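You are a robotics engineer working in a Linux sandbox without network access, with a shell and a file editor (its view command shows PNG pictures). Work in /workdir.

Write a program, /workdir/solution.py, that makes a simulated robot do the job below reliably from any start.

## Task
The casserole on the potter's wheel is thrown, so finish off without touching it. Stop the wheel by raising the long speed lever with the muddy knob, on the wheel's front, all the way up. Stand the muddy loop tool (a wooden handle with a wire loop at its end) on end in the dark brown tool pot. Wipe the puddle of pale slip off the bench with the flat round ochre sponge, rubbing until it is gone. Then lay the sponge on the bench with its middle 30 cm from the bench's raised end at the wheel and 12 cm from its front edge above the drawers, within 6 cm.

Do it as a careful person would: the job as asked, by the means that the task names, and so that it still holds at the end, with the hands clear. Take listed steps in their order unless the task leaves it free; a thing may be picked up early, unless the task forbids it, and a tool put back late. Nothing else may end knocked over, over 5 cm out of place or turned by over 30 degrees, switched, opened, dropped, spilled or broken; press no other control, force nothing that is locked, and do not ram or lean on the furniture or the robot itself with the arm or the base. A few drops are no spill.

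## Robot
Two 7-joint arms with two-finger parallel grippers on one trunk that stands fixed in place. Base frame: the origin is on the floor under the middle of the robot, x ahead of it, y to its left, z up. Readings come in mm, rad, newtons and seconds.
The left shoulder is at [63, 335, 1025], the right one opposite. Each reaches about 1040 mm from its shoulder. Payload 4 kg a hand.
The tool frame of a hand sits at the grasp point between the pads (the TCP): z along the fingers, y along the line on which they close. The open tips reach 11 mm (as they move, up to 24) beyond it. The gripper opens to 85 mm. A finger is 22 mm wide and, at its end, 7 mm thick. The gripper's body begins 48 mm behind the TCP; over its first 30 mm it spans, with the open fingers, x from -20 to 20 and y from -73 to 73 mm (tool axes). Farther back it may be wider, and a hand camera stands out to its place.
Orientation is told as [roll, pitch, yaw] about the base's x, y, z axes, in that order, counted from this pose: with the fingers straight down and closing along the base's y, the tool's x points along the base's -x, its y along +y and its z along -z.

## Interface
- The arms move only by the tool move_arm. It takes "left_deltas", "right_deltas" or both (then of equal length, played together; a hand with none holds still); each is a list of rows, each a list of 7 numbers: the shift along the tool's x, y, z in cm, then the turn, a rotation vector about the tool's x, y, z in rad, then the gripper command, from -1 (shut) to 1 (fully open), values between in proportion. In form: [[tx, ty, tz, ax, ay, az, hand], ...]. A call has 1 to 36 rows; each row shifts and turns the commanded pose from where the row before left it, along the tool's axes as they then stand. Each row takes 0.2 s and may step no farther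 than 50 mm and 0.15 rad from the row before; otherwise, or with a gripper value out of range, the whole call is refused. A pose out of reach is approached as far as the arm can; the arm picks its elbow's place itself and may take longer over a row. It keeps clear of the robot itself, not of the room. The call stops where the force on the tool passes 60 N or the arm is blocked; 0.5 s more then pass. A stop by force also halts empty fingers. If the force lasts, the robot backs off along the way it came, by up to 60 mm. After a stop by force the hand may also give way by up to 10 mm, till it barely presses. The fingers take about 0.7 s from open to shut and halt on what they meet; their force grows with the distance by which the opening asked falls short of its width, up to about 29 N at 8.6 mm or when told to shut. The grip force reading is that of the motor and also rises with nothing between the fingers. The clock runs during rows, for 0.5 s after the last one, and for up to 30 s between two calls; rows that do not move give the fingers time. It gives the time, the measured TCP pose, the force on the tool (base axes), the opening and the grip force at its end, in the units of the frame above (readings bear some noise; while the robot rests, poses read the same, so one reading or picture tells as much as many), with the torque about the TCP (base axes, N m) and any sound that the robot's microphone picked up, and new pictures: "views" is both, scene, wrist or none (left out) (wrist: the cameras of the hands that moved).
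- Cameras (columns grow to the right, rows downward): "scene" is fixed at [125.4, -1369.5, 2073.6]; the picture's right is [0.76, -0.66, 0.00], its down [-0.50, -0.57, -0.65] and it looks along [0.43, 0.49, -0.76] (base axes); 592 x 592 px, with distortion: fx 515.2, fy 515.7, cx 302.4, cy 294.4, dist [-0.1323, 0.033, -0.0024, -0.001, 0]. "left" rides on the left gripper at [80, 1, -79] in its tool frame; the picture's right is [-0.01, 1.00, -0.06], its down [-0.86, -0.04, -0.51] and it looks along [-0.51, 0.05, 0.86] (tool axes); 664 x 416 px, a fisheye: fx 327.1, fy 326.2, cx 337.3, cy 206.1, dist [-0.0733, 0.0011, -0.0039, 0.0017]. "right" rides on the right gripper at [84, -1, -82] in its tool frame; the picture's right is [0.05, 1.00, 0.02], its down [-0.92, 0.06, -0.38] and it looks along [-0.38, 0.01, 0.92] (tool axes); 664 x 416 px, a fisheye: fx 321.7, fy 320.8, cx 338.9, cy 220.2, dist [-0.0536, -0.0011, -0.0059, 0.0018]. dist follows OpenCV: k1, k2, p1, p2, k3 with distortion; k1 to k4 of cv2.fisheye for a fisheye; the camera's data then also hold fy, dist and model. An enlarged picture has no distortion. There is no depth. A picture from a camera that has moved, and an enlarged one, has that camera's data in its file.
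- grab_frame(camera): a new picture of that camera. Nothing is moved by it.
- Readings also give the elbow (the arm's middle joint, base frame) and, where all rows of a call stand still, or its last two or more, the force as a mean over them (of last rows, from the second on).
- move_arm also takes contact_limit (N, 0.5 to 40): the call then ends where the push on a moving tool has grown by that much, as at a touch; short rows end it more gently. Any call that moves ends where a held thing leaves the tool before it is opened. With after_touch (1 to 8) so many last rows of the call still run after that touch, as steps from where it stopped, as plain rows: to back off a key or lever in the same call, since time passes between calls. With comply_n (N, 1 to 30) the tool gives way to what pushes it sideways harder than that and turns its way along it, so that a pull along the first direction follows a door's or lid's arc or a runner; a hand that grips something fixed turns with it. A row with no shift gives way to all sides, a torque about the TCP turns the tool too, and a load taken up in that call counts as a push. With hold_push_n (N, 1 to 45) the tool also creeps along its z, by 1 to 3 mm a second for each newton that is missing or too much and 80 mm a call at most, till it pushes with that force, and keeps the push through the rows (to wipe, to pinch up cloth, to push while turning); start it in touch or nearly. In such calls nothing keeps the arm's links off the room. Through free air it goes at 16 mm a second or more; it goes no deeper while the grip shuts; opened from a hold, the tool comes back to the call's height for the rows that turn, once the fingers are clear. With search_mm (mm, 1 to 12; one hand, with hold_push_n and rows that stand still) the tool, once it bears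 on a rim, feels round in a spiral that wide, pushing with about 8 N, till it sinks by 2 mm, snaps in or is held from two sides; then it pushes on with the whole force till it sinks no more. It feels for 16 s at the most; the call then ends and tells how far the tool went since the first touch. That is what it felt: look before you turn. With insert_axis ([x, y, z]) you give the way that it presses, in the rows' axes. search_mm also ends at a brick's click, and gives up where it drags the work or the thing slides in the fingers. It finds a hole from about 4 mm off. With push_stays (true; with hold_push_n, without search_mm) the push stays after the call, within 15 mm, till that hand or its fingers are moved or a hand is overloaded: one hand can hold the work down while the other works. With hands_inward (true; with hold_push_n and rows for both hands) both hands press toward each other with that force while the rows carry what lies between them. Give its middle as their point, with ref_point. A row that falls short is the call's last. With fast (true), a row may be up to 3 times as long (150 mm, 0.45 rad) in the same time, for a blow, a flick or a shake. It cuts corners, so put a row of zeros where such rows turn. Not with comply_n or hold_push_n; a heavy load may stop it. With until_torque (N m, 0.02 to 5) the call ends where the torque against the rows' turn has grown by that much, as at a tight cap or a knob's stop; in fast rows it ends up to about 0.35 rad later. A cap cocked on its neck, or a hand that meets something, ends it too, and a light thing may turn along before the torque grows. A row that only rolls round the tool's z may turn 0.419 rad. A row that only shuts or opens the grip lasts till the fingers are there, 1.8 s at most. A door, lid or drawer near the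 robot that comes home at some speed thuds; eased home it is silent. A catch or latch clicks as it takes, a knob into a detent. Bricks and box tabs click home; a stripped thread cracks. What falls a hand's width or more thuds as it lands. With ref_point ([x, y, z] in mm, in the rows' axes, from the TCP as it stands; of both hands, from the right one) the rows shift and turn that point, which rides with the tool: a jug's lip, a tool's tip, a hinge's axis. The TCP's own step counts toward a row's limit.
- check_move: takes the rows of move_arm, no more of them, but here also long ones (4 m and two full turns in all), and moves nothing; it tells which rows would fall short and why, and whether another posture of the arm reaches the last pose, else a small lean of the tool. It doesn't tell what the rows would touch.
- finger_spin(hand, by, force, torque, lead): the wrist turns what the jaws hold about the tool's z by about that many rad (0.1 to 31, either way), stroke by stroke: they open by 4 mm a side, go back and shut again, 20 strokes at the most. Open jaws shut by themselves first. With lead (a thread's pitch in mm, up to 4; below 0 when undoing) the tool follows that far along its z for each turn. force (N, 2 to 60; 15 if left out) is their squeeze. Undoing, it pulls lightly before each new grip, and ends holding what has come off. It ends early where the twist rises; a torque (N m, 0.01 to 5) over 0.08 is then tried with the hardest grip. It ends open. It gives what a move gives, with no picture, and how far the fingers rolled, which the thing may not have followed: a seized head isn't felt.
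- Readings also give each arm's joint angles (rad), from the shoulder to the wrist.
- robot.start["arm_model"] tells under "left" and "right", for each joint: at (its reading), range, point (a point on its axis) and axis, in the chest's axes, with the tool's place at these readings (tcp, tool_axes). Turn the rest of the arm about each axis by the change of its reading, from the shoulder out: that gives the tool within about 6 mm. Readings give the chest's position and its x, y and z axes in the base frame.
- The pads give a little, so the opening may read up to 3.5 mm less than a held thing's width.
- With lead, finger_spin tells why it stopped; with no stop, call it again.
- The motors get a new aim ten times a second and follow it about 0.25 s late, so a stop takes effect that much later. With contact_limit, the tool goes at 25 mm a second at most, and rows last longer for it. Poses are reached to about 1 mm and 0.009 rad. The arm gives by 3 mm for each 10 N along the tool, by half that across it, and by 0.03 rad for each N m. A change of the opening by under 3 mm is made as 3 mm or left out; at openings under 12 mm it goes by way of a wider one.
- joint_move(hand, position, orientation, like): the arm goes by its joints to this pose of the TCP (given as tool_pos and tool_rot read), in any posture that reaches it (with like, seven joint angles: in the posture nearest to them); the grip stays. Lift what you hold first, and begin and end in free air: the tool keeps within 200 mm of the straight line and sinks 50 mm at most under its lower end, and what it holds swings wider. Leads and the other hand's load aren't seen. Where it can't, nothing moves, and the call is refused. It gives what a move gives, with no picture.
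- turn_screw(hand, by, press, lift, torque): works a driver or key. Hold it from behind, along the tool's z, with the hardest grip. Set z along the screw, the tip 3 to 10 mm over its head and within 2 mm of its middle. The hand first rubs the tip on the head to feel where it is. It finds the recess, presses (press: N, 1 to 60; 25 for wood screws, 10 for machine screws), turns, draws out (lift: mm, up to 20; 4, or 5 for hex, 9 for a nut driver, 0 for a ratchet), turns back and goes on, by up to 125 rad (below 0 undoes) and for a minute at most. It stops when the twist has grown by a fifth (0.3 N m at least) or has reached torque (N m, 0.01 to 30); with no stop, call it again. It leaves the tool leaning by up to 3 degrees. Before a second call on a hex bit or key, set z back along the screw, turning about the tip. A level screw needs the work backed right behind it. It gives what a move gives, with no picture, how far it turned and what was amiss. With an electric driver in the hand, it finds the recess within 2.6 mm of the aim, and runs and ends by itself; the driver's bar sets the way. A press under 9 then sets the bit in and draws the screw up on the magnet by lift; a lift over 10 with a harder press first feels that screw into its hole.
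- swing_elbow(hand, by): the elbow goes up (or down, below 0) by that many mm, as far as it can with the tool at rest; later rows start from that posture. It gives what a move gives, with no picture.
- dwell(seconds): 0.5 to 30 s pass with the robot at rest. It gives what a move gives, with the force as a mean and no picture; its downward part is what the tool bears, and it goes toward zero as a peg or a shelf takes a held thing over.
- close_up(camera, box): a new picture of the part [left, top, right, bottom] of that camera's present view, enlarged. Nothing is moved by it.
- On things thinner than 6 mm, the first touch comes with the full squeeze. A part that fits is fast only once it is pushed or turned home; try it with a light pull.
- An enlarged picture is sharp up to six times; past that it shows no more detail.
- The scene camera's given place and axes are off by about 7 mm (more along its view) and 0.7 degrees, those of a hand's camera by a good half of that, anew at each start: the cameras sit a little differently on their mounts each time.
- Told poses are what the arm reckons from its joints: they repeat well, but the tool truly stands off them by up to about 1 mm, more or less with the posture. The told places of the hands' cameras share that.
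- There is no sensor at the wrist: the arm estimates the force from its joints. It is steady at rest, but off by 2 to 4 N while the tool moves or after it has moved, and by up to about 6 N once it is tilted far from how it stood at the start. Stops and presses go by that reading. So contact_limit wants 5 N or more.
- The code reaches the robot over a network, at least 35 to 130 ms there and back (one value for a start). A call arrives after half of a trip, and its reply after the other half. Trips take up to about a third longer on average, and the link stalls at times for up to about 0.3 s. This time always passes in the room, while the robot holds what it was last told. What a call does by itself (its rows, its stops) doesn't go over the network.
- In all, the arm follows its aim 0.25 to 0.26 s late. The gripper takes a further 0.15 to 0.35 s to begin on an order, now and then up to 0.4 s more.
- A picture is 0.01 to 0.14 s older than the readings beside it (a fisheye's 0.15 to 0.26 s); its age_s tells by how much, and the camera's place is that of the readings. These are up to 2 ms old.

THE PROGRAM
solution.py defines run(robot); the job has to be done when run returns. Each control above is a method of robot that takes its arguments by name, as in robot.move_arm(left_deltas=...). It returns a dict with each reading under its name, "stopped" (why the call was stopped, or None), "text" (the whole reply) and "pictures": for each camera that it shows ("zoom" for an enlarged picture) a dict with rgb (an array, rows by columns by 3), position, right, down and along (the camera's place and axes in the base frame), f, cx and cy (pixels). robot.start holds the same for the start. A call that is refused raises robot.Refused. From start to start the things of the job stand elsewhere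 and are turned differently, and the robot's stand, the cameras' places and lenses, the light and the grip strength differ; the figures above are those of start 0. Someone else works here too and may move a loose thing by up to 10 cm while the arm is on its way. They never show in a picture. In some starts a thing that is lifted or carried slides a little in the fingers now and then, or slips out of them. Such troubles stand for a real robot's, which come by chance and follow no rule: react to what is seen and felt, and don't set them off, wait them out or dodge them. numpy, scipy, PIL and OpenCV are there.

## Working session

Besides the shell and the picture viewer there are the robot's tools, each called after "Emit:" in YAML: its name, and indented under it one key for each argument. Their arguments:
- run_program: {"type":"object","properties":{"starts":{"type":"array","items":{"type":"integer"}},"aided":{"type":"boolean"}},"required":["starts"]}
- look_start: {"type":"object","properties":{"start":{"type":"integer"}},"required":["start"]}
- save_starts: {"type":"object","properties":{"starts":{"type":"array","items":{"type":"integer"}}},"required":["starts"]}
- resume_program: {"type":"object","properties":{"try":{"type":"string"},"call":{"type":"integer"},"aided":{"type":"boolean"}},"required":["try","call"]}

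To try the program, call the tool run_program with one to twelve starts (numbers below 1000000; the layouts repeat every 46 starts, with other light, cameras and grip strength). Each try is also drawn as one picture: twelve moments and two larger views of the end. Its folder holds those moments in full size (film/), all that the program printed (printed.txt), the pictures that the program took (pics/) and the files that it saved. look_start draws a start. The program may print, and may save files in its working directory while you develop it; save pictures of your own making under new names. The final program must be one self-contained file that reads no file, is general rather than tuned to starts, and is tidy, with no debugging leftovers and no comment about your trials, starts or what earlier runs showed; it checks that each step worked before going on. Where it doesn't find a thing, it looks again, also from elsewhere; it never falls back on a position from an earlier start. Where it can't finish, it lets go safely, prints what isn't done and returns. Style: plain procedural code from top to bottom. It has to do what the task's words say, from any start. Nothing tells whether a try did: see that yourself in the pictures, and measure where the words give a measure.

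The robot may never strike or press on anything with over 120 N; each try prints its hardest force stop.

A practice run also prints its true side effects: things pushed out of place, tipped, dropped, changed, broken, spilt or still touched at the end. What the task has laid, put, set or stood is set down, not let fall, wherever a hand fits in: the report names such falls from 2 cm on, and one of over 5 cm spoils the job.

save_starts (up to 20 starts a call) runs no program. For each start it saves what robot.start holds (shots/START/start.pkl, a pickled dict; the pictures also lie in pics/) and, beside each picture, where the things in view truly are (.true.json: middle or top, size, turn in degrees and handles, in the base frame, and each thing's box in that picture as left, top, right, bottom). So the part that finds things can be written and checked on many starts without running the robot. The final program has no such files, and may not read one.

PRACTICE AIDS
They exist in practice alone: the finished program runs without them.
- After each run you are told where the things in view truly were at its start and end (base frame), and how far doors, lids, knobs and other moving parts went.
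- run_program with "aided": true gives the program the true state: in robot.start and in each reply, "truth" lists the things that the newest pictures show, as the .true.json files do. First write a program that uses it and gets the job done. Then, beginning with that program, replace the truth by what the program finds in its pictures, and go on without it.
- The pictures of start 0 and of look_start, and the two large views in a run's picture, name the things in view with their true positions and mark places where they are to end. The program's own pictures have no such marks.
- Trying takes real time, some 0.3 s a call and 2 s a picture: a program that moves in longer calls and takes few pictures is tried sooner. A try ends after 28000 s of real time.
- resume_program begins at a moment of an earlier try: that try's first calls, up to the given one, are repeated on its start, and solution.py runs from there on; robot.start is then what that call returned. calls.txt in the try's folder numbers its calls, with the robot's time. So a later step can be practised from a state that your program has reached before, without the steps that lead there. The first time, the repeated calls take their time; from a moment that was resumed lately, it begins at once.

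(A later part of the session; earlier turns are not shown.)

```bash
cd /workdir && ls && wc -l src/* && cat src/a_head.py src/b_move.py
```

```text
build.sh
bx.sh
ed.py
geo.py
head0.py
kt.py
lg.py
mk_tool.py
mock.py
mockall.sh
mont.py
my
o.sh
pics
pm.py
pt.py
pv.py
runs
shots
solution.py
src
start0
t1.py
t10.py
t11.py
t12.py
t13.py
t14.py
t2.py
t3.py
t4.py
t5.py
t6.py
t7.py
t8.py
t9.py
t_cal.py
tab.py
tab2.py
td.py
tr.py
why.py
   63 src/a_head.py
  372 src/b_move.py
  439 src/c_see.py
   45 src/c_stub.py
  551 src/d_job.py
   30 src/x_exp.py
   76 src/z_debug.py
 1576 total
"""Finish off at the potter's wheel: stop it, put the loop tool away, wipe the bench.

Lengths are in mm and angles in rad. Once the bench is found, all places are in its frame: the
origin is the front corner of its top at the raised end, x runs from the front edge to the wall,
y along the front edge toward the wheel, z up. A pose is a 4 x 4 matrix. The dict `job` holds
the robot, its last readings and what has been found so far.
"""
from itertools import product

import cv2
import numpy as np
from scipy import ndimage
from scipy.spatial import KDTree
from scipy.spatial.transform import Rotation

HANDS = ("left", "right")
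X, Y, Z = np.eye(3)
DEG = np.pi / 180
FINGERS_DOWN = np.diag([-1.0, 1.0, -1.0])
OPEN, AROUND_TOOL, SQUEEZED, NEARLY_SHUT = 85.0, 42.0, 50.0, 14.0
CAMERA = np.array([82.0, 0.0, -82.0])
NO_LOAD = np.zeros((0, 5))
ATTEMPTS = 8
HEADINGS = np.arange(-120, 121, 10) * DEG
PRESSES = np.array([6, 6, 10, 10, 14]) * DEG
FIELD = 61 * DEG
WRIST_TO_TCP, ARM_LENGTH = 310.0, 735.0
REST = np.array([-1.23, 0.0, 0.0, 1.8, -0.68, 1.57, 1.97])

# Sizes of the things.
ROD_RADIUS, KNOB_RADIUS, KNOB_MIDDLE, KNOB_STRAIGHT = 6.5, 17.0, 190.0, 9.0
LEVER_UP = 32.3 * DEG
TOOL_LENGTH, HANDLE_LENGTH, HANDLE_RADIUS = 130.0, 81.0, 7.5
TOOL_BALLS = np.array([[along, 0, 0, 10, 12] for along in (20, 50, 80)], float)
POT_RADIUS, POT_WALL, POT_HEIGHT, POT_FLOOR = 47.0, 5.0, 115.0, 10.0
SPONGE_RADIUS, SPONGE_HEIGHT = 43.0, 25.0
SPONGE_GOAL = np.array([120.0, -300.0])

# The build of the work place: it tells where to look and what to keep clear of.
BENCH_HEIGHT = 715.0
LIP_WIDTH, LIP_HEIGHT = 26.0, 7.0
TRAY_FRONT, TRAY_TOP = 258.0, -32.0
LEVER_MOUNT = np.array([238.0, 143.0, -182.0])
KEEP_OUT = np.array([
    [[0, -2000, -800], [900, 0, 0]],           # bench
    [[-40, -2000, -800], [0, -80, -90]],       # drawer handles
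    [[0, -26, 0], [450, 0, 7]],                # raised end
    [[272, -26, 0], [318, 0, 20]],             # clay on the raised end
    [[256, 0, -110], [700, 475, -28]],         # splash tray
    [[272, 0, -800], [700, 465, -100]],        # wheel housing
    [[320, 100, -100], [620, 400, 165]],       # casserole
    [[330, -2000, 0], [900, -268, 95]],        # low things at the back of the bench
    [[405, -268, 0], [900, 0, 40]],
    [[240, -2000, 0], [900, -480, 25]],
    [[510, -2000, 0], [900, 70, 270]],         # tall things at the wall
], float)
SWEEP = [(130, -280, 0), (250, -160, 30), (220, -420, 10), (90, -130, 10), (110, -300, 35), (120, -520, 10)]
BENCH_CELLS = np.mgrid[3:420, -640:-28, 0:1][..., 0].transpose(1, 2, 0).astype(float)
TRUNK = np.array([[[-200, -445, 690], [175, 445, 745]], [[-100, -100, 0], [100, 100, 700]]], float)


class Mishap(Exception):
    """An attempt at a step went wrong."""
# ---------------------------------------------------------------- poses

def shift(v):
    T = np.eye(4)
    T[:len(v), 3] = v
    return T


def turn(axis, angle):
    T = np.eye(4)
    T[:3, :3] = Rotation.from_rotvec(axis * angle).as_matrix()
    return T


def apply(T, points):
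    return np.asarray(points, float) @ T[:3, :3].T + T[:3, 3]


def norm(v):
    return np.linalg.norm(v, axis=-1)


def unit(v):
    return v / norm(v)[..., None]


def toward(heading):
    return np.array([np.cos(heading), np.sin(heading)])


def facing(heading, tilt):
    """Fingers leaning from straight down toward the heading, the camera on that side."""
    return turn(Z, heading) @ turn(Y, -tilt) @ turn(X, np.pi)


def tip_reach(width):
    """How far the finger tips reach beyond the TCP at this opening."""
    return np.sqrt(57.15 ** 2 - (width / 2 - 6.2) ** 2) - 33.15


def hand_balls(width):
    """The hand as balls in the tool frame: x, y, z, radius, clearance wanted."""
    tip, half = tip_reach(width), width / 2
    side = np.array([
        [7.5, half + 3.5, tip - 3.5, 3.5, 2], [-7.5, half + 3.5, tip - 3.5, 3.5, 2],
        [0, half + 6, tip - 18, 10, 4], [0, half + 6, tip - 32, 11, 4],
        [0, half + 7, tip - 46, 14, 5], [0, half + 20, tip - 50, 13, 6],
        [0, half / 2 + 38, -55, 14, 8], [0, 57, -78, 14, 8],
        [0, half / 2 + 8, -48, 19, 8], [0, 22, -72, 21, 10], [58, 28, -153, 24, 15]])
    middle = [[0, 0, z, 41, 20] for z in (-125, -160, -200, -245)]
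    middle += [[-42, 0, -98, 17, 10], [82, 0, -100, 21, 15], [55, 0, -115, 12, 15]]
    return np.vstack([side, side * [1, -1, 1, 1, 1], middle])


def lowest_tip(T, width):
    tips = hand_balls(width)
    tips = tips[tips[:, 3] < 4]
    return (apply(T, tips[:, :3])[:, 2] - tips[:, 3]).min()


def tips_at(place, attitude, width, height):
    """The pose with the pads' ends over a place and their lowest corner at this height."""
    T = shift(place) @ attitude @ shift([0, 0, 8 - tip_reach(width)])
    return shift([0, 0, height - lowest_tip(T, width)]) @ T


def raised(T, height):
    """The pose moved straight up to this height, unless it is higher already."""
    return shift([0, 0, max(0.0, height - T[2, 3])]) @ T


# ---------------------------------------------------------------- arm model

def arm_chain(job, hand, q):
    """Tool poses, joint axes and joint points for rows of joint angles."""
    model = job["robot"].start["arm_model"][hand]
    chest = shift(job["now"]["chest position"])
    chest[:3, :3] = np.transpose(job["now"]["chest axes"])
    T = np.tile(np.linalg.inv(job["bench"]) @ chest, (len(q), 1, 1))
    axes, points = [], []
    for axis, point, angle in zip(np.array(model["axis"]), np.array(model["point"]),
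                                  (q - model["at"]).T):
        axes.append(T[:, :3, :3] @ axis)
        points.append(T[:, :3, :3] @ point + T[:, :3, 3])
        joint = np.tile(np.eye(4), (len(q), 1, 1))
        joint[:, :3, :3] = Rotation.from_rotvec(np.outer(angle, axis)).as_matrix()
        joint[:, :3, 3] = point - joint[:, :3, :3] @ point
        T = T @ joint
    tool = shift(model["tcp"])
    tool[:3, :3] = np.transpose(model["tool_axes"])
    return T @ tool, np.stack(axes, 1), np.stack(points, 1)


def pose_gap(A, B):
    """Shift and rotation vector that lead from poses A to poses B."""
    spin = Rotation.from_matrix(B[..., :3, :3] @ np.swapaxes(A[..., :3, :3], -1, -2))
    return B[..., :3, 3] - A[..., :3, 3], spin.as_rotvec()


def between(A, B, part):
    way, spin = pose_gap(A, B)
    T = A.copy()
    T[..., :3, :3] = Rotation.from_rotvec(spin * part).as_matrix() @ A[..., :3, :3]
    T[..., :3, 3] += way * part
    return T


def solve(job, hand, q, goals, rounds):
    """Damped least-squares steps of the joints toward the goal poses."""
    for _ in range(rounds):
        T, axes, points = arm_chain(job, hand, q)
        way, spin = pose_gap(T, goals)
        Jt = np.concatenate([np.cross(axes, T[:, None, :3, 3] - points) / 1000, axes], 2)
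        gap = np.concatenate([way / 1000, spin], 1)[..., None]
        step = (Jt @ np.linalg.solve(np.swapaxes(Jt, 1, 2) @ Jt + 2e-4 * np.eye(6), gap))[..., 0]
        q = q + step / np.maximum(1, np.abs(step).max(1, keepdims=True) / 0.6)
    return q


def box_distance(boxes, points):
    beyond = np.maximum(boxes[:, 0] - points[..., None, :], points[..., None, :] - boxes[:, 1])
    return norm(np.maximum(beyond, 0)).min(-1)


def free_space(job, points, berth=0.0):
    """Distance from points to the furniture, the trunk and (less a berth) the wall of the pot."""
    free = np.minimum(box_distance(KEEP_OUT, points),
                      box_distance(TRUNK, apply(job["bench"], points)))
    if job["pot"] is not None:
        out = norm(points[..., :2] - job["pot"]) - POT_RADIUS
        top = POT_FLOOR + TOOL_LENGTH
        if not job["pot_filled"]:
            out, top = np.maximum(out, -out - POT_WALL), POT_HEIGHT
        over = np.maximum(points[..., 2] - top, 0)
        free = np.minimum(free, np.hypot(np.maximum(out, 0), over) - berth)
    return free


def crowding(job, T, balls, berth=0.0):
    """0 where the hand has the clearance it wants, 1 where it touches."""
    centres = balls[:, :3] @ np.swapaxes(T[..., :3, :3], -1, -2) + T[..., None, :3, 3]
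    clearance = free_space(job, centres, berth) - balls[:, 3]
    return np.maximum(0, 1 - (clearance / balls[:, 4]).min(-1))


def strain(job, hand, q, balls, goals=None, berth=0.0):
    """0 for an easy posture, 1 or more at a collision, a joint's end or a missed goal."""
    T, _, points = arm_chain(job, hand, q)
    part = np.linspace(0, 1, 6)[:, None]
    forearm = points[:, 3:4] * (1 - part) + points[:, 5:6] * part
    low, high = np.transpose(job["robot"].start["arm_model"][hand]["range"])
    wrist = points[:, 5:6] * (1 - part) + T[:, None, :3, 3] * part
    other = arm_chain(job, HANDS[1 - HANDS.index(hand)], REST[None])[0][0]
    apart = norm(np.concatenate([forearm, wrist], 1) - apply(other, -70 * Z)).min(1)
    worst = [crowding(job, T, balls, berth), 1 - (free_space(job, forearm).min(1) - 65) / 50,
             1 - (np.minimum(q - low, high - q).min(1) - 0.05) / 0.3, 1 - (apart - 190) / 60]
    if goals is not None:
        way, spin = pose_gap(T, goals)
        worst.append(norm(way) / 4 + norm(spin) / 0.03 - 0.25)
    return np.max(worst, 0)


def follow(job, hand, q, goals, balls, steps, berth=0.0):
    """Play straight moves through: the last posture, the worst strain, the joints' travel.

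    Away from the ends of a move the pot is given a berth, as a fast arm strays from its line.
    """
    start = arm_chain(job, hand, q)[0]
    way, spin = pose_gap(start, goals)
    length = norm(way) + 200 * norm(spin)
    worst = travel = np.zeros(len(q))
    for part in np.arange(1, steps + 1) / steps:
        aim, before = between(start, goals, part), q
        q = solve(job, hand, q, aim, 3)
        wide = np.minimum(berth, 0.15 * min(part, 1 - part) * length)[:, None]
        worst = np.maximum(worst, strain(job, hand, q, balls, aim, wide))
        travel = travel + np.abs(q - before).max(1)
    whirl = travel / (0.3 + length / 100)
    return q, np.maximum(worst, 2 * whirl - 1.3), travel


def swing(job, hand, q, goals, balls):
    """The same for moves by the joints, which may not stray far from the straight line."""
    first, last = arm_chain(job, hand, q)[0][:, :3, 3], arm_chain(job, hand, goals)[0][:, :3, 3]
    worst = np.zeros(len(q))
    for part in np.arange(1, 11) / 10:
        posture = q + (goals - q) * part
        at = arm_chain(job, hand, posture)[0][:, :3, 3]
        sunk = np.minimum(first[:, 2], last[:, 2]) - at[:, 2]
        astray = norm(first + (last - first) * part - at)
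        worst = np.max([worst, strain(job, hand, posture, balls, berth=15), sunk / 20 - 1.2,
                        astray / 50 - 3], 0)
    return goals, worst, np.abs(goals - q).max(1)


def stretch(job, hand, T):
    """0 where the wrist is within easy reach of the shoulder, 1 at arm's length."""
    shoulder = arm_chain(job, hand, REST[None])[2][0, 1]
    far = norm(T[..., :3, 3] - WRIST_TO_TCP * T[..., :3, 2] - shoulder)
    return np.maximum(0, np.maximum(1 - (ARM_LENGTH - 2 - far) / 30, (320 - far) / 55))


def unease(job, hand, T, width):
    """A quick guess at the strain of hand poses, without solving for the joints."""
    return np.maximum(stretch(job, hand, T), crowding(job, T, hand_balls(width)))


def plan(job, hand, routes, costs, width):
    """Ways for this hand to play one of the routes: (cost, hand, route's index, posture).

    The posture is that to swing into by the joints, or None to go there in a straight line.
    """
    balls = hand_balls(width)
    on_the_way = np.vstack([hand_balls(job["width"][hand]), job["load"]])
    rough = unease(job, hand, routes, width).max(1)
    costs = costs + 3 * rough ** 2
    picks = [i for i in np.argsort(costs) if rough[i] < 1][:70]
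    if not picks:
        return []
    routes, now = routes[picks], np.tile(job["now"][hand + "_joint angles"], (len(picks), 1))
    ways = []
    for seed in [None, *product((-0.7, 0.0, 0.7), (1.0, -1.0))]:
        if seed is None:
            first, worst, travel = follow(job, hand, now, routes[:, 0], on_the_way, 14, 20)
        else:
            q = np.tile([0, 0.8, seed[0], 1.5, 0, seed[1], 0], (len(picks), 1))
            q = (solve(job, hand, q, routes[:, 0], 18) + np.pi) % (2 * np.pi) - np.pi
            first, worst, travel = swing(job, hand, now, q, on_the_way)
            worst = np.maximum(worst, strain(job, hand, q, on_the_way, routes[:, 0]))
            lowest = np.minimum(pose(job, hand)[2, 3], routes[:, 0, 2, 3])
            travel = travel + np.where(lowest < 110, 12.0, 1.5)
        q = first
        for leg in range(1, routes.shape[1]):
            q, more, _ = follow(job, hand, q, routes[:, leg], balls, 4)
            worst = np.maximum(worst, more)
        total = costs[picks] + 4 * worst ** 2 + 0.15 * travel + 0.2 * first[:, 2] ** 2
        ways += [(total[k], hand, picks[k], None if seed is None else first[k])
                 for k in np.flatnonzero(worst < 1)]
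    return ways


# ---------------------------------------------------------------- moving

def pose(job, hand):
    T = shift(job["now"][hand + "_tool_pos"])
    T[:3, :3] = Rotation.from_euler("xyz", job["now"][hand + "_tool_rot"]).as_matrix() @ FINGERS_DOWN
    return np.linalg.inv(job["bench"]) @ T


def opening(job, hand):
    return job["now"][hand + "_gripper_width"]


def play(job, hand, rows, **options):
    """Play rows of move_arm; tell why they were stopped, or None."""
    for first in range(0, len(rows), 36):
        part = {hand + "_deltas": np.array(rows[first:first + 36], float).tolist()}
        job["now"] = job["robot"].move_arm(**part, **options)
        if job["now"]["stopped"]:
            return job["now"]["stopped"]
    return None


def move(job, hand, poses, step=40.0, **options):
    """Go through the poses in straight lines, `step` mm a row."""
    rows, last = [], pose(job, hand)
    for goal in poses:
        way, spin = pose_gap(last, goal)
        count, start = int(max(norm(way) / step, norm(spin) / 0.13)) + 1, last
        for k in range(1, count + 1):
            T = between(start, goal, k / count)
            way, spin = pose_gap(np.eye(4), np.linalg.inv(last) @ T)
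            rows.append([*way / 10, *spin, 2 * job["width"][hand] / OPEN - 1])
            last = T
    return play(job, hand, rows, **options)


def go(job, hand, poses, step=40.0):
    """A move that is to meet nothing and lose nothing."""
    stopped = move(job, hand, poses, step)
    if stopped or not arrived(job, hand, poses[-1]):
        raise Mishap(stopped or "the arm fell short")


def arrived(job, hand, T):
    way, spin = pose_gap(pose(job, hand), T)
    return norm(way) < 8 and norm(spin) < 0.06


def set_fingers(job, hand, width):
    job["width"][hand] = width
    play(job, hand, [[0, 0, 0, 0, 0, 0, 2 * width / OPEN - 1]] * 2)


def ease_fingers(job, hand, width):
    """Change the opening bit by bit, and move the hand so that the tips keep their depth."""
    widths = 110 - np.geomspace(110 - job["width"][hand], 110 - width, 6)
    job["width"][hand] = width
    rows = []
    for before, after in zip(widths, widths[1:]):
        order = min(1.0, 2 * after / OPEN - 1)
        rows += [[0, 0, 0, 0, 0, 0, order],
                 [0, 0, (tip_reach(before) - tip_reach(after)) / 10, 0, 0, 0, order]]
    play(job, hand, rows)


def swing_to(job, hand, T, posture):
    T = job["bench"] @ T
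    angles = Rotation.from_matrix(T[:3, :3] @ FINGERS_DOWN).as_euler("xyz")
    job["now"] = job["robot"].joint_move(hand=hand, position=T[:3, 3].tolist(),
                                         orientation=angles.tolist(),
                                         like=[float(a) for a in posture])


def rest(job, hand):
    """Bring an arm up beside the trunk, from where its camera looks over the work place."""
    T = arm_chain(job, hand, REST[None])[0][0]
    if job["busy"] == hand:
        job["busy"] = None
        move(job, hand, [raised(pose(job, hand), 220)])
    for _ in range(3):
        try:
            swing_to(job, hand, T, REST)
            break
        except job["robot"].Refused:
            here = pose(job, hand)
            move(job, hand, [raised(between(here, T, 0.4), min(T[2, 3], here[2, 3] + 200))])


def rank_ways(job, routes, costs, width):
    """The ways of both hands to play one of the routes, the cheapest first.

    The costs are one list for both hands or a list for each. With every failed attempt they are
    stirred a little more, so that another way gets its turn.
    """
    ways = []
    stir = np.random.default_rng(job["attempt"]).random((len(HANDS), len(routes)))
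    for hand, own in zip(HANDS, costs + 0.25 * max(0, job["attempt"] - 1) * stir):
        if len(job["load"]) and hand != job["busy"]:
            continue
        change = 0.0 if job["busy"] in (hand, None) else 0.4
        across = apply(job["bench"], routes[0, -1, :3, 3])[1] * (1 if hand == "right" else -1)
        own = own + change + max(0, across) / 400 + job["handicap"][hand]
        ways += plan(job, hand, routes, own, width)
    return sorted(ways, key=lambda way: way[0])


def approach(job, what, routes, costs, width):
    """Choose a hand and one of the routes, and go to its first pose: (hand, route's index)."""
    routes = np.array(routes)
    ways = rank_ways(job, routes, costs, width)
    for height in (110, 190):
        if not ways and job["busy"] and pose(job, job["busy"])[2, 3] < height:
            go(job, job["busy"], [raised(pose(job, job["busy"]), height)], 25)
            print("   raised to", height)  #dbg
            ways = rank_ways(job, routes, costs, width)
    for _, hand, index, posture in ways[:12]:
        if job["busy"] not in (hand, None):
            rest(job, job["busy"])
        job["busy"] = hand
        try:
            if posture is None:
                move(job, hand, [routes[index, 0]])
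            else:
                swing_to(job, hand, routes[index, 0], posture)
        except job["robot"].Refused:
            continue
        if job["now"]["stopped"] or not arrived(job, hand, routes[index, 0]):
            raise Mishap(job["now"]["stopped"] or "the arm fell short of " + what)
        print("   approach", what, hand, "swing" if posture is not None else "", "%.1f" % _)  #dbg
        return hand, index
    raise Mishap("no arm reaches " + what)
```

```bash
cd /workdir && sed -n 1,480p src/d_job.py
```

```text
# ---------------------------------------------------------------- looking

def look_at(job, what, place, distance, slant=0.0):
    """Point a hand's camera at a place, about `slant` off the vertical, and take a picture.

    A hand that holds something looks past it to one side.
    """
    aims = [[-0.2, 0.66, 0.72], [-0.2, -0.66, 0.72]] if len(job["load"]) else [[-0.28, 0, 0.96]]
    routes, costs = [], []
    for heading, tilt, aim in product(np.arange(-120, 121, 15) * DEG, np.arange(6, 60, 10) * DEG, aims):
        T = shift(place) @ facing(heading, tilt) @ shift(-CAMERA - distance * np.array(aim))
        sight = unit(apply(T, CAMERA) - place)
        cost = 2 * abs(np.arccos(min(1.0, sight[2])) - slant) + 0.2 * abs(heading)
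        if job["pot"] is not None and place[2] < POT_HEIGHT:
            passing = place[:2] + np.outer([50, 100, 150], sight[:2] / sight[2])
            cost += max(0, 3 - norm(passing - job["pot"]).min() / 50)
        if len(job["load"]):
            held = apply(T, job["load"][:, :3].mean(0, keepdims=True))
            cost += held[0, 2] / 60 + 1.5 * (not sponge_fits(job, held[:, :2])[0])
        routes.append([T])
        costs.append(cost)
    hand, _ = approach(job, what, routes, costs, SQUEEZED if len(job["load"]) else OPEN)
    return picture(job, hand)


def seek(job, what, find, height, distance, views):
    """Find a thing from right above it: (finding, view).

    The search begins where these views show it and goes on from all over the bench.
    """
    def middle(found):
        return np.append(np.atleast_2d(found).mean(0)[:2], height)

    hints = (find(job, view) for view in views)
    looks = [(middle(hint), 0.0) for hint in hints if hint is not None][:1]
    looks += [(np.array([x, y, height]), slant * DEG) for x, y, slant in SWEEP]
    for place, slant in looks:
        for far in (distance + 60 * (slant > 0), distance):
            view = look_at(job, what, place, far, slant)
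            found = find(job, view)
            print("  seek", what, place, view["camera"], None if found is None else middle(found), job.get("dbg"))  #dbg
            if found is None:
                break
            if norm(middle(found) - place) < 60:
                return found, view
            place = middle(found)
    raise Mishap(what + " was not found")


def locate_bench(job):
    """Find the bench's frame from both hands' cameras, high beside the trunk."""
    start = job["robot"].start
    for hand in HANDS:
        rest(job, hand)
        if job["attempt"]:
            nod = np.append(toward(2.4 * job["attempt"]), 0)
            move(job, hand, [pose(job, hand) @ turn(nod, 20 * DEG)])
    for hand in HANDS:
        shot = picture(job, hand)
        job["survey"].append((hand, dict(job["now"], pictures={hand: shot["shot"]})))
        job["camera_error"][hand] = camera_error(hand, [start, job["survey"][-1][1]])
    views = survey(job)
    rough = search_bench(job, views + [make_view(job, start["pictures"]["scene"], "scene")])
    frame, seen = fit_bench(dict(job, bench=rough), views)
    print("bench", seen, tb(job, frame))  #dbg
    if seen < 0.85:
        raise Mishap("the bench was not found")
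    job["bench"] = frame
    if job["attempt"]:
        for hand in HANDS:
            rest(job, hand)


def survey(job):
    """The hands' views of the whole work place, the latest first."""
    return [make_view(dict(job, now=reply, load=NO_LOAD), reply["pictures"][hand], hand)
            for hand, reply in job["survey"][::-1]]


def touch_bench(job, spot):
    """The height at which the finger tips meet something at this spot."""
    choices = list(product(np.arange(-90, 91, 15) * DEG, np.array([0, 10, 20, 30]) * DEG))
    lows = [tips_at(spot, facing(*choice), AROUND_TOOL, 20) for choice in choices]
    routes = [[raised(T, 170), T] for T in lows]
    hand, index = approach(job, "the bench", routes, [3 * tilt for _, tilt in choices], AROUND_TOOL)
    high, low = routes[index]
    job["width"][hand] = AROUND_TOOL
    go(job, hand, [low], 25)
    touched = move(job, hand, [shift(-42 * Z) @ low], 1.5, contact_limit=7)
    height = lowest_tip(pose(job, hand), opening(job, hand))
    print("  touch", spot, touched, height, job["now"][hand + "_contact_force"])  #dbg
    move(job, hand, [low])
    job["width"][hand] = OPEN
    go(job, hand, [high])
    if not touched:
        raise Mishap("the bench was not felt")
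    return height


def feel_bench(job):
    """Touch the bench till the two lowest spots agree on its height, and fit its frame anew."""
    view = look_at(job, "the bench", np.array([190, -270, 0]), 400)
    views = [view] + survey(job)
    sightings = (find_pot(job, view) for view in views)
    job["pot"] = next((pot for pot in sightings if pot is not None), None)
    line = find_tool(job, view)
    used, heights = [] if line is None else [apply(lying(line), 25 * X)[:2]], []
    while len(heights) < 2 or heights[1] - heights[0] > 2.5 + 0.5 * job["attempt"]:
        if len(heights) == 4:
            raise Mishap("the touches on the bench do not agree")
        used.append(find_bare_spot(job, view, used))
        heights = sorted(heights + [touch_bench(job, used[-1])])
    job["bench"] = job["bench"] @ shift(np.mean(heights[:2]) * Z)
    job["bench"], _ = fit_bench(job, views)
    job["overview"] = view
    print("bench felt", _, tb(job, job["bench"]))  #dbg


# ---------------------------------------------------------------- holding and letting go

def take(job, hand, frame, balls):
    """Note what the hand now holds (balls in the thing's frame) and where it took it."""
    held = np.linalg.inv(pose(job, hand)) @ frame
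    job["load"] = np.array([[*apply(held, ball[:3]), *ball[3:]] for ball in balls])
    job["taken_at"] = pose(job, hand)
    return held


def set_down(job, poses, costs):
    """Lay what the busy hand holds on the bench, with the hand at one of these poses."""
    width = OPEN if job["width"][job["busy"]] == SQUEEZED else AROUND_TOOL
    routes = [[shift(45 * Z) @ T, T] for T in poses]
    hand, index = approach(job, "a place on the bench", routes, costs, width)
    go(job, hand, [shift(6 * Z) @ poses[index]], 15)
    move(job, hand, [poses[index]], 3, contact_limit=10)
    let_go(job, hand, width)


def let_go(job, hand, width):
    """Open the fingers on the bench, slip them off backward and lift them."""
    ease_fingers(job, hand, width)
    job["load"] = NO_LOAD
    T = pose(job, hand)
    back = unit(np.cross(T[:3, 1], Z))
    move(job, hand, [shift(15 * back + 3 * Z) @ T, shift(20 * back + 32 * Z) @ T], 6)
    move(job, hand, [raised(pose(job, hand), 170)])
    job["width"][hand] = OPEN


def back_off(job):
    """After a mishap, put back what is still held and bring the hand into the clear."""
    hand = job["busy"]
    if hand is None:
        return
    if len(job["load"]) and still_held(job, hand):
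        job["handicap"][hand] += 1
        move(job, hand, [raised(pose(job, hand), 60 if job["pot_filled"] else 290)], 20)
        try:
            set_down(job, [job["taken_at"]], [0.0])
        except Mishap:
            if still_held(job, hand):
                move(job, hand, [raised(job["taken_at"], pose(job, hand)[2, 3])])
                move(job, hand, [job["taken_at"]], 5, contact_limit=10)
            let_go(job, hand, OPEN)
        return
    job["load"] = NO_LOAD
    T = pose(job, hand) @ shift(-50 * Z)
    if T[2, 3] < 200:
        move(job, hand, [T, raised(T, 200)], 25)
    set_fingers(job, hand, OPEN)


def still_held(job, hand):
    job["now"] = job["robot"].dwell(seconds=0.5)
    print("  held?", opening(job, hand), job["now"][hand + "_gripper_force"])  #dbg
    if job["width"][hand] == SQUEEZED:
        return job["now"][hand + "_gripper_force"] > 1.2
    return opening(job, hand) > 4


# ---------------------------------------------------------------- the lever

def under_knob(pivot, angle, dip, skew, below=0.0, back=0.0):
    """The pose with the sides of the nearly shut fingers under the knob."""
    knob = shift(pivot) @ turn(X, angle) @ shift(KNOB_MIDDLE * Y)
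    fingers = facing(0, np.pi / 2 - dip) @ turn(X, skew)
    return knob @ fingers @ shift([-KNOB_RADIUS - 11 - below, 0, -2 - back])


def raise_lever(job):
    """Lift the speed lever by its knob till its stop is felt, and see that it stays there."""
    lever = find_lever(job, survey(job), LEVER_MOUNT, 15)
    if lever is None or job["attempt"] % 3 == 2:
        views = [look_at(job, "the lever", LEVER_MOUNT + 130 * Y, 480, slant * DEG)
                 for slant in (30, 50)]
        lever = find_lever(job, views, LEVER_MOUNT, 20)
    if lever is None:
        raise Mishap("the lever was not found")
    pivot, angle = lever
    choices = list(product(np.arange(15, 56, 10) * DEG, np.arange(-60, 51, 10) * DEG))
    routes = [[shift([-40, 0, 130]) @ under_knob(pivot, angle, dip + 15 * DEG, skew, 0, 110),
               under_knob(pivot, angle, dip, skew, 12, 65),
               under_knob(pivot, angle, dip, skew, 12),
               under_knob(pivot, LEVER_UP + 4 * DEG, dip, skew),
               under_knob(pivot, LEVER_UP, dip, skew, 12, 65)] for dip, skew in choices]
    costs = [7 * (dip - 22 * DEG) ** 2 + skew ** 2 for dip, skew in choices]
    hand, index = approach(job, "the lever", routes, costs, NEARLY_SHUT)
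    way, (clear, ready, _, _, aside) = choices[index], routes[index]
    views = [picture(job, hand)]
    job["width"][hand] = NEARLY_SHUT
    go(job, hand, [ready])
    lever = find_lever(job, views + [picture(job, hand)], pivot, 12)
    if lever is None:
        raise Mishap("the lever was not seen from near by")
    pivot, angle = lever
    print("lever", hand, np.array(way) / DEG, pivot, angle / DEG, tl(job, pivot))  #dbg
    go(job, hand, [under_knob(pivot, angle, *way, 12)], 15)
    arc = np.linspace(angle, max(angle, LEVER_UP - 6 * DEG), 4)
    move(job, hand, [under_knob(pivot, a, *way, 2) for a in arc], 7)
    up, beyond = (under_knob(pivot, LEVER_UP + more * DEG, *way) for more in (0, 8))
    touched = move(job, hand, [up, beyond], 3, contact_limit=min(40, 12 + 8 * job["attempt"]))
    held_back = touched or not arrived(job, hand, beyond)
    print("  push", touched, held_back, job["now"][hand + "_contact_force"])  #dbg
    move(job, hand, [under_knob(pivot, LEVER_UP - (1 if touched else 6) * DEG, *way, 12)], 10)
    go(job, hand, [aside], 15)
    lever = find_lever(job, [picture(job, hand)], pivot, 0)
    print("  lever after", None if lever is None else lever[1] / DEG, tl(job, pivot))  #dbg
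    job["width"][hand] = OPEN
    go(job, hand, [clear])
    if not held_back or lever is None or lever[1] < LEVER_UP - 2.5 * DEG:
        raise Mishap("the lever is not at its upper stop")


# ---------------------------------------------------------------- the loop tool

def tool_grip(along, heading, tilt, cant):
    """A grip on the lying handle: the hand's pose in the frame of the loop tool."""
    attitude = turn(X, cant) @ facing(heading, tilt)
    return shift(-HANDLE_RADIUS * Z) @ tips_at([along, 0], attitude, 2 * HANDLE_RADIUS, 0.3)


def in_pot(job, grip):
    """The hand's poses that stand the tool on its loop in the pot, and their costs."""
    poses, costs = [], []
    for heading, lean, gap in product(np.arange(-180, 180, 15) * DEG, np.array([0, 5, 9, 14]) * DEG, (0, 5, 10)):
        foot = shift([*job["pot"], POT_FLOOR + gap]) @ turn(Z, heading) @ shift(45 * lean * X)
        poses.append(foot @ turn(Y, np.pi / 2 - lean) @ shift((HANDLE_LENGTH / 2 - TOOL_LENGTH) * X) @ grip)
        costs.append(0.15 * gap + 2 * abs(lean - 5 * DEG))
    return np.array(poses), np.array(costs)


def end_grips(job):
    """Grips on the handle's end, and for each hand their costs on the way into the pot."""
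    grips, costs = [], []
    for lean, cant in product(np.arange(-8, 33, 8) * DEG, np.arange(-12, 13, 6) * DEG):
        grips.append(tool_grip(17 + 14 * lean - HANDLE_LENGTH / 2, np.pi, -lean, cant))
        poses, own = in_pot(job, grips[-1])
        own = own + 2 * abs(lean - 24 * DEG) + 6 * abs(cant)
        costs.append([min(own + 8 * unease(job, hand, poses, NEARLY_SHUT) ** 3) for hand in HANDS])
    return np.array(grips), np.array(costs)


def pick_tool(job, line, grips, costs):
    """Lift the tool with one of these grips: (hand, grip's index).

    The hand may come down askew, so that the closing fingers turn the tool.
    """
    pads = 16 * Z
    choices, routes, totals = list(product(range(len(grips)), np.arange(-30, 31, 15) * DEG)), [], []
    for index, skew in choices:
        pivot = shift(apply(grips[index], pads))
        turned = lying(line) @ pivot @ turn(Z, skew) @ np.linalg.inv(pivot)
        gap = norm(apply(turned, TOOL_BALLS[:, :3])[:, :2] - job["pot"]).min() - POT_RADIUS
        routes.append([shift(height * Z) @ turned @ grips[index] for height in (110, 0.5)])
        totals.append(costs[index] + abs(skew) * (4 if gap > 25 else 100))
    hand, choice = approach(job, "the loop tool", routes, np.transpose(totals), AROUND_TOOL)
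    index, T = choices[choice][0], routes[choice][-1]
    print("tool grip", hand, index, "lean", index // 5 * 8 - 8, "cant", index % 5 * 6 - 12, "skew %.0f" % (choices[choice][1] / DEG))  #dbg
    job["width"][hand] = AROUND_TOOL
    for height, step in ((55, 25), (22, 10), (-0.5, 6)):
        go(job, hand, [shift(height * Z) @ T], step)
        if not tool_stays(job, picture(job, hand), line):
            print("  stays not", job["dbg"], tt(job, line))  #dbg
            raise Mishap("the loop tool has moved")
        print("  stays", job["dbg"], tt(job, line))  #dbg
    set_fingers(job, hand, 0)
    print("  width", opening(job, hand), job["now"][hand + "_contact_force"])  #dbg
    if abs(opening(job, hand) - 2 * HANDLE_RADIUS) > 5:
        let_go(job, hand, AROUND_TOOL)
        raise Mishap("the fingers missed the handle")
    take(job, hand, pose(job, hand) @ np.linalg.inv(grips[index]), TOOL_BALLS)
    go(job, hand, [shift(15 * Z) @ T], 8)
    inward = grid(range(0, 151, 30), range(-80, 81, 40), [25]).reshape(-1, 3)
    near_edge = np.maximum(0, 130 - T[0, 3] - inward[:, 0])
    approach(job, "the middle of the bench", [[shift(way) @ T] for way in inward],
             near_edge / 30 + norm(inward) / 200, NEARLY_SHUT)
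    return hand, index


def lay_tool_handy(job, grip, ends, costs):
    """Lay the held tool in the open, turned so that a hand gets at the end of its handle."""
    lines = grid([80, 130], range(-400, -139, 65), np.arange(0, 360, 30) * DEG).reshape(-1, 3)
    places = np.array([lying(line) for line in lines])
    toil = [(own + 8 * unease(job, hand, shift(2 * Z) @ places[:, None] @ ends, AROUND_TOOL)).min(1)
            + job["handicap"][hand] for hand, own in zip(HANDS, costs.T)]
    room = np.minimum(200, norm(lines[:, :2] - job["pot"]))
    set_down(job, places @ grip, np.minimum(*toil) - room / 100)


def pot_stays(job):
    """False if the scene camera sees the pot elsewhere than when it last saw it."""
    scene = make_view(job, job["robot"].start["pictures"]["scene"], "scene")
    scene = close_up(job, scene, [*job["pot"], POT_HEIGHT], 190)
    seen, before = find_pot(job, scene, share=0.9), job["pot_in_scene"]
    print("  scene pot", seen, job["dbg"])  #dbg
    if seen is not None:
        job["pot_in_scene"] = seen
    return seen is None or before is None or norm(seen - before) < 12


def way_to_pot(job, hand, grip):
    """Turn the tool upright, low over the bench if that can be: the poses into the pot, or None."""
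    poses, costs = in_pot(job, grip)
    beside = [(0, 0, 150), *grid([-45, 0], [120, 180, -120], [30]).reshape(-1, 3)]
    routes = [[shift(off) @ T, shift([*off[:2], 150]) @ T, shift(150 * Z) @ T, T]
              for off, T in product(beside, poses)]
    costs = [cost + off[2] / 60 + max(0, 190 - job["pot"][0] - off[0]) / 100
             for off, cost in product(beside, costs)]
    try:
        _, index = approach(job, "the pot", routes, costs, NEARLY_SHUT)
    except Mishap:
        if not still_held(job, hand):
            raise
        job["handicap"][hand] += 2
        return None
    print("in pot", beside[index // len(poses)], index % len(poses), "%.1f" % costs[index], th(job, hand, grip))  #dbg
    return routes[index][1:]


def lower_into_pot(job, hand, route):
    """Carry the tool over the pot, stand it on the pot's floor and let go."""
    *carry, standing = route
    go(job, hand, carry, 25)
    for height in (35, 0):
        if not pot_stays(job):
            raise Mishap("the pot has moved")
        if not still_held(job, hand):
            raise Mishap("the loop tool slipped out")
        touched = move(job, hand, [shift(height * Z) @ standing], 5, contact_limit=8)
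        gap = pose(job, hand)[2, 3] - standing[2, 3]
        print("  lowered", gap, touched, job["now"][hand + "_contact_force"])  #dbg
        if touched and gap > 40:
            raise Mishap("the loop tool did not go into the pot")
    set_fingers(job, hand, 30)
    job["load"] = NO_LOAD
    T = pose(job, hand) @ shift(-45 * Z)
    move(job, hand, [T], 10)
    job["width"][hand] = OPEN
    move(job, hand, [shift(90 * Z) @ T])


def look_into_pot(job, views):
    """Find the pot, and note whether the tool stands in it."""
    job["pot_filled"] = True
    job["pot"], view = seek(job, "the pot", find_pot, POT_HEIGHT, 250, views)
    job["pot_filled"] = job["taken_at"] is not None and pot_holds_tool(job, view)
    print("pot", job["pot"], job["pot_filled"], tp(job, "brown tool pot", job["pot"]))  #dbg
    return view


def stand_tool(job):
    view = look_into_pot(job, [job["overview"]] + survey(job))
    if job["pot_filled"]:
        return
    job["pot_in_scene"] = None
    pot_stays(job)
    line, _ = seek(job, "the loop tool", find_tool, 0, 300, [])
    print("tool", line, tt(job, line))  #dbg
    if not pot_stays(job):
        raise Mishap("the pot has moved")
    ends, costs = end_grips(job)
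    others = list(product((-20, 20), (0, np.pi), np.arange(-40, 41, 20) * DEG))
    grips = [*ends, *(tool_grip(*other, 0) for other in others)]
    makeshift = [[7 + abs(tilt)] * 2 for _, _, tilt in others]
    hand, index = pick_tool(job, line, grips, np.vstack([costs, makeshift]))
    route = way_to_pot(job, hand, ends[index]) if index < len(ends) else None
    if route is None:
        lay_tool_handy(job, grips[index], ends, costs)
        raise Mishap("the loop tool had to be laid down for a better grip")
    lower_into_pot(job, hand, route)
    look_into_pot(job, [view])
    if not job["pot_filled"]:
        raise Mishap("the loop tool is not in the pot")


# ---------------------------------------------------------------- the sponge

def sponge_grip(place, heading, tilt, width, height, back=0.0):
    """The sponge is as wide as the open fingers, so they take it behind its middle."""
    return tips_at(place - (20 + back) * toward(heading), facing(heading, tilt), width, height)


def sponge_fits(job, places):
    """Whether the sponge on the bench at these places is clear of the pot and the other things."""
    others = np.minimum(box_distance(KEEP_OUT[1:], np.pad(places, ((0, 0), (0, 1)))), places[:, 0])
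    return np.minimum(others, norm(places - job["pot"]) - POT_RADIUS - 8) > SPONGE_RADIUS + 4


def strokes(job, hand, slip, heading, tilt):
    """Strokes to and fro over the slip, as far as they are free: (poses, share left out)."""
    T = sponge_grip(np.zeros(2), heading, tilt, SQUEEZED, 1.5)
    middle, half = (slip[:, 0].max() + slip[:, 0].min()) / 2, max(18, np.ptp(slip[:, 0]) / 2 - 7)
    poses, off = [], np.full(len(slip), np.inf)
    for x in np.linspace(middle + half, middle - half, int(2 * half / 23) + 2):
        across = slip[np.abs(slip[:, 0] - x) < 30, 1]
        if len(across) == 0:
            continue
        first, last = across.min() - 16, across.max() + 16
        places = grid([x], np.arange(first - 48, last + 49, 4))[0]
        lane, y = np.array([shift(place) @ T for place in places]), places[:, 1]
        free = (sponge_fits(job, places) & (stretch(job, hand, lane) < 0.8)
                & (crowding(job, lane, hand_balls(SQUEEZED)) < 0.5))
        runs, near = ndimage.label(free)[0], (y > first - 20) & (y < last + 20)
        if (free & near).any():
            run = runs == np.argmax(np.bincount(runs[free & near]))
            run &= (y >= min(first, y[run].max() - 32)) & (y <= max(last, y[run].min() + 32))
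            poses += list(lane[run][[0, -1] if len(poses) % 4 else [-1, 0]])
            off = np.minimum(off, norm(slip[:, None] - places[run]).min(1))
    return poses or [shift(slip.mean(0)) @ T] * 2, np.interp(off, [18, 40], [0, 1]).mean()


def pick_sponge(job, place, slip):
    """Take the sponge in a way that lets it get at the slip: (hand, tilt)."""
    tilts = np.arange(12, 55, 6) * DEG
    toil = {(hand, tilt): min(strokes(job, hand, slip[::3], heading, tilt - PRESSES[0])[1]
                             for heading in HEADINGS[::3])
            for hand in HANDS for tilt in tilts}
    choices = list(product(HEADINGS, tilts))
    routes = [[raised(sponge_grip(place, *choice, OPEN, 32, 14), 130), sponge_grip(place, *choice, OPEN, 4, 12),
               sponge_grip(place, *choice, OPEN, 4)] for choice in choices]
    costs = [[2 * tilt + 20 * toil[hand, tilt] for _, tilt in choices] for hand in HANDS]
    hand, index = approach(job, "the sponge", routes, costs, OPEN)
    way = choices[index]
    go(job, hand, [sponge_grip(place, *way, OPEN, 32, 14)], 20)
    seen = find_sponge(job, picture(job, hand))
    print("sponge grip", hand, np.array(way) / DEG, toil[hand, way[1]], seen, job["dbg"], tp(job, "muddy round sponge", place))  #dbg
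    if seen is not None and norm(seen - place) > 10:
        raise Mishap("the sponge has moved")
    place = place if seen is None else seen
    low = np.interp(way[1], [18 * DEG, 42 * DEG], [4, 1])
    go(job, hand, [sponge_grip(place, *way, OPEN, *at) for at in ((32, 14), (low, 12), (low, -6))], 7)
    ease_fingers(job, hand, SQUEEZED)
    if not still_held(job, hand):
        let_go(job, hand, OPEN)
        raise Mishap("the fingers missed the sponge")
    middles = np.vstack([(SPONGE_RADIUS - 12) * circle(12), 14 * circle(4)])
    take(job, hand, shift([*place + 4 * toward(way[0]), SPONGE_HEIGHT / 2]),
         [[*middle, 14, 5] for middle in middles])
    go(job, hand, [shift(30 * Z) @ pose(job, hand)], 10)
    return hand, way[1]


def rub(job, hand, slip, tilt):
    """Rub over the slip lane by lane, and back again."""
    paths, missed = zip(*[strokes(job, hand, slip, heading, tilt) for heading in HEADINGS])
    routes = [[shift(35 * Z) @ path[0], *path[:2], *path[-2:]] for path in paths]
    _, index = approach(job, "the puddle", routes, 30 * np.array(missed), SQUEEZED)
    path = paths[index]
    print("rub", HEADINGS[index] / DEG, missed[index], len(path), ts(job, hand))  #dbg
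    stopped = move(job, hand, path[:1], 10) or move(job, hand, path[1:] + path[-2::-1], 18)
    print("  rubbed", job["now"][hand + "_contact_force"], ts(job, hand))  #dbg
    stopped = stopped or move(job, hand, routes[index][:1], 15)
    if stopped or not still_held(job, hand):
        raise Mishap(stopped or "the sponge slipped out")


def slip_left(job):
    """Look at where the puddle was, till all of that is seen: the places still under slip."""
    cells = BENCH_CELLS[::4, ::4]
    away = KDTree(job["puddle"]).query(cells[..., :2])[0]
```

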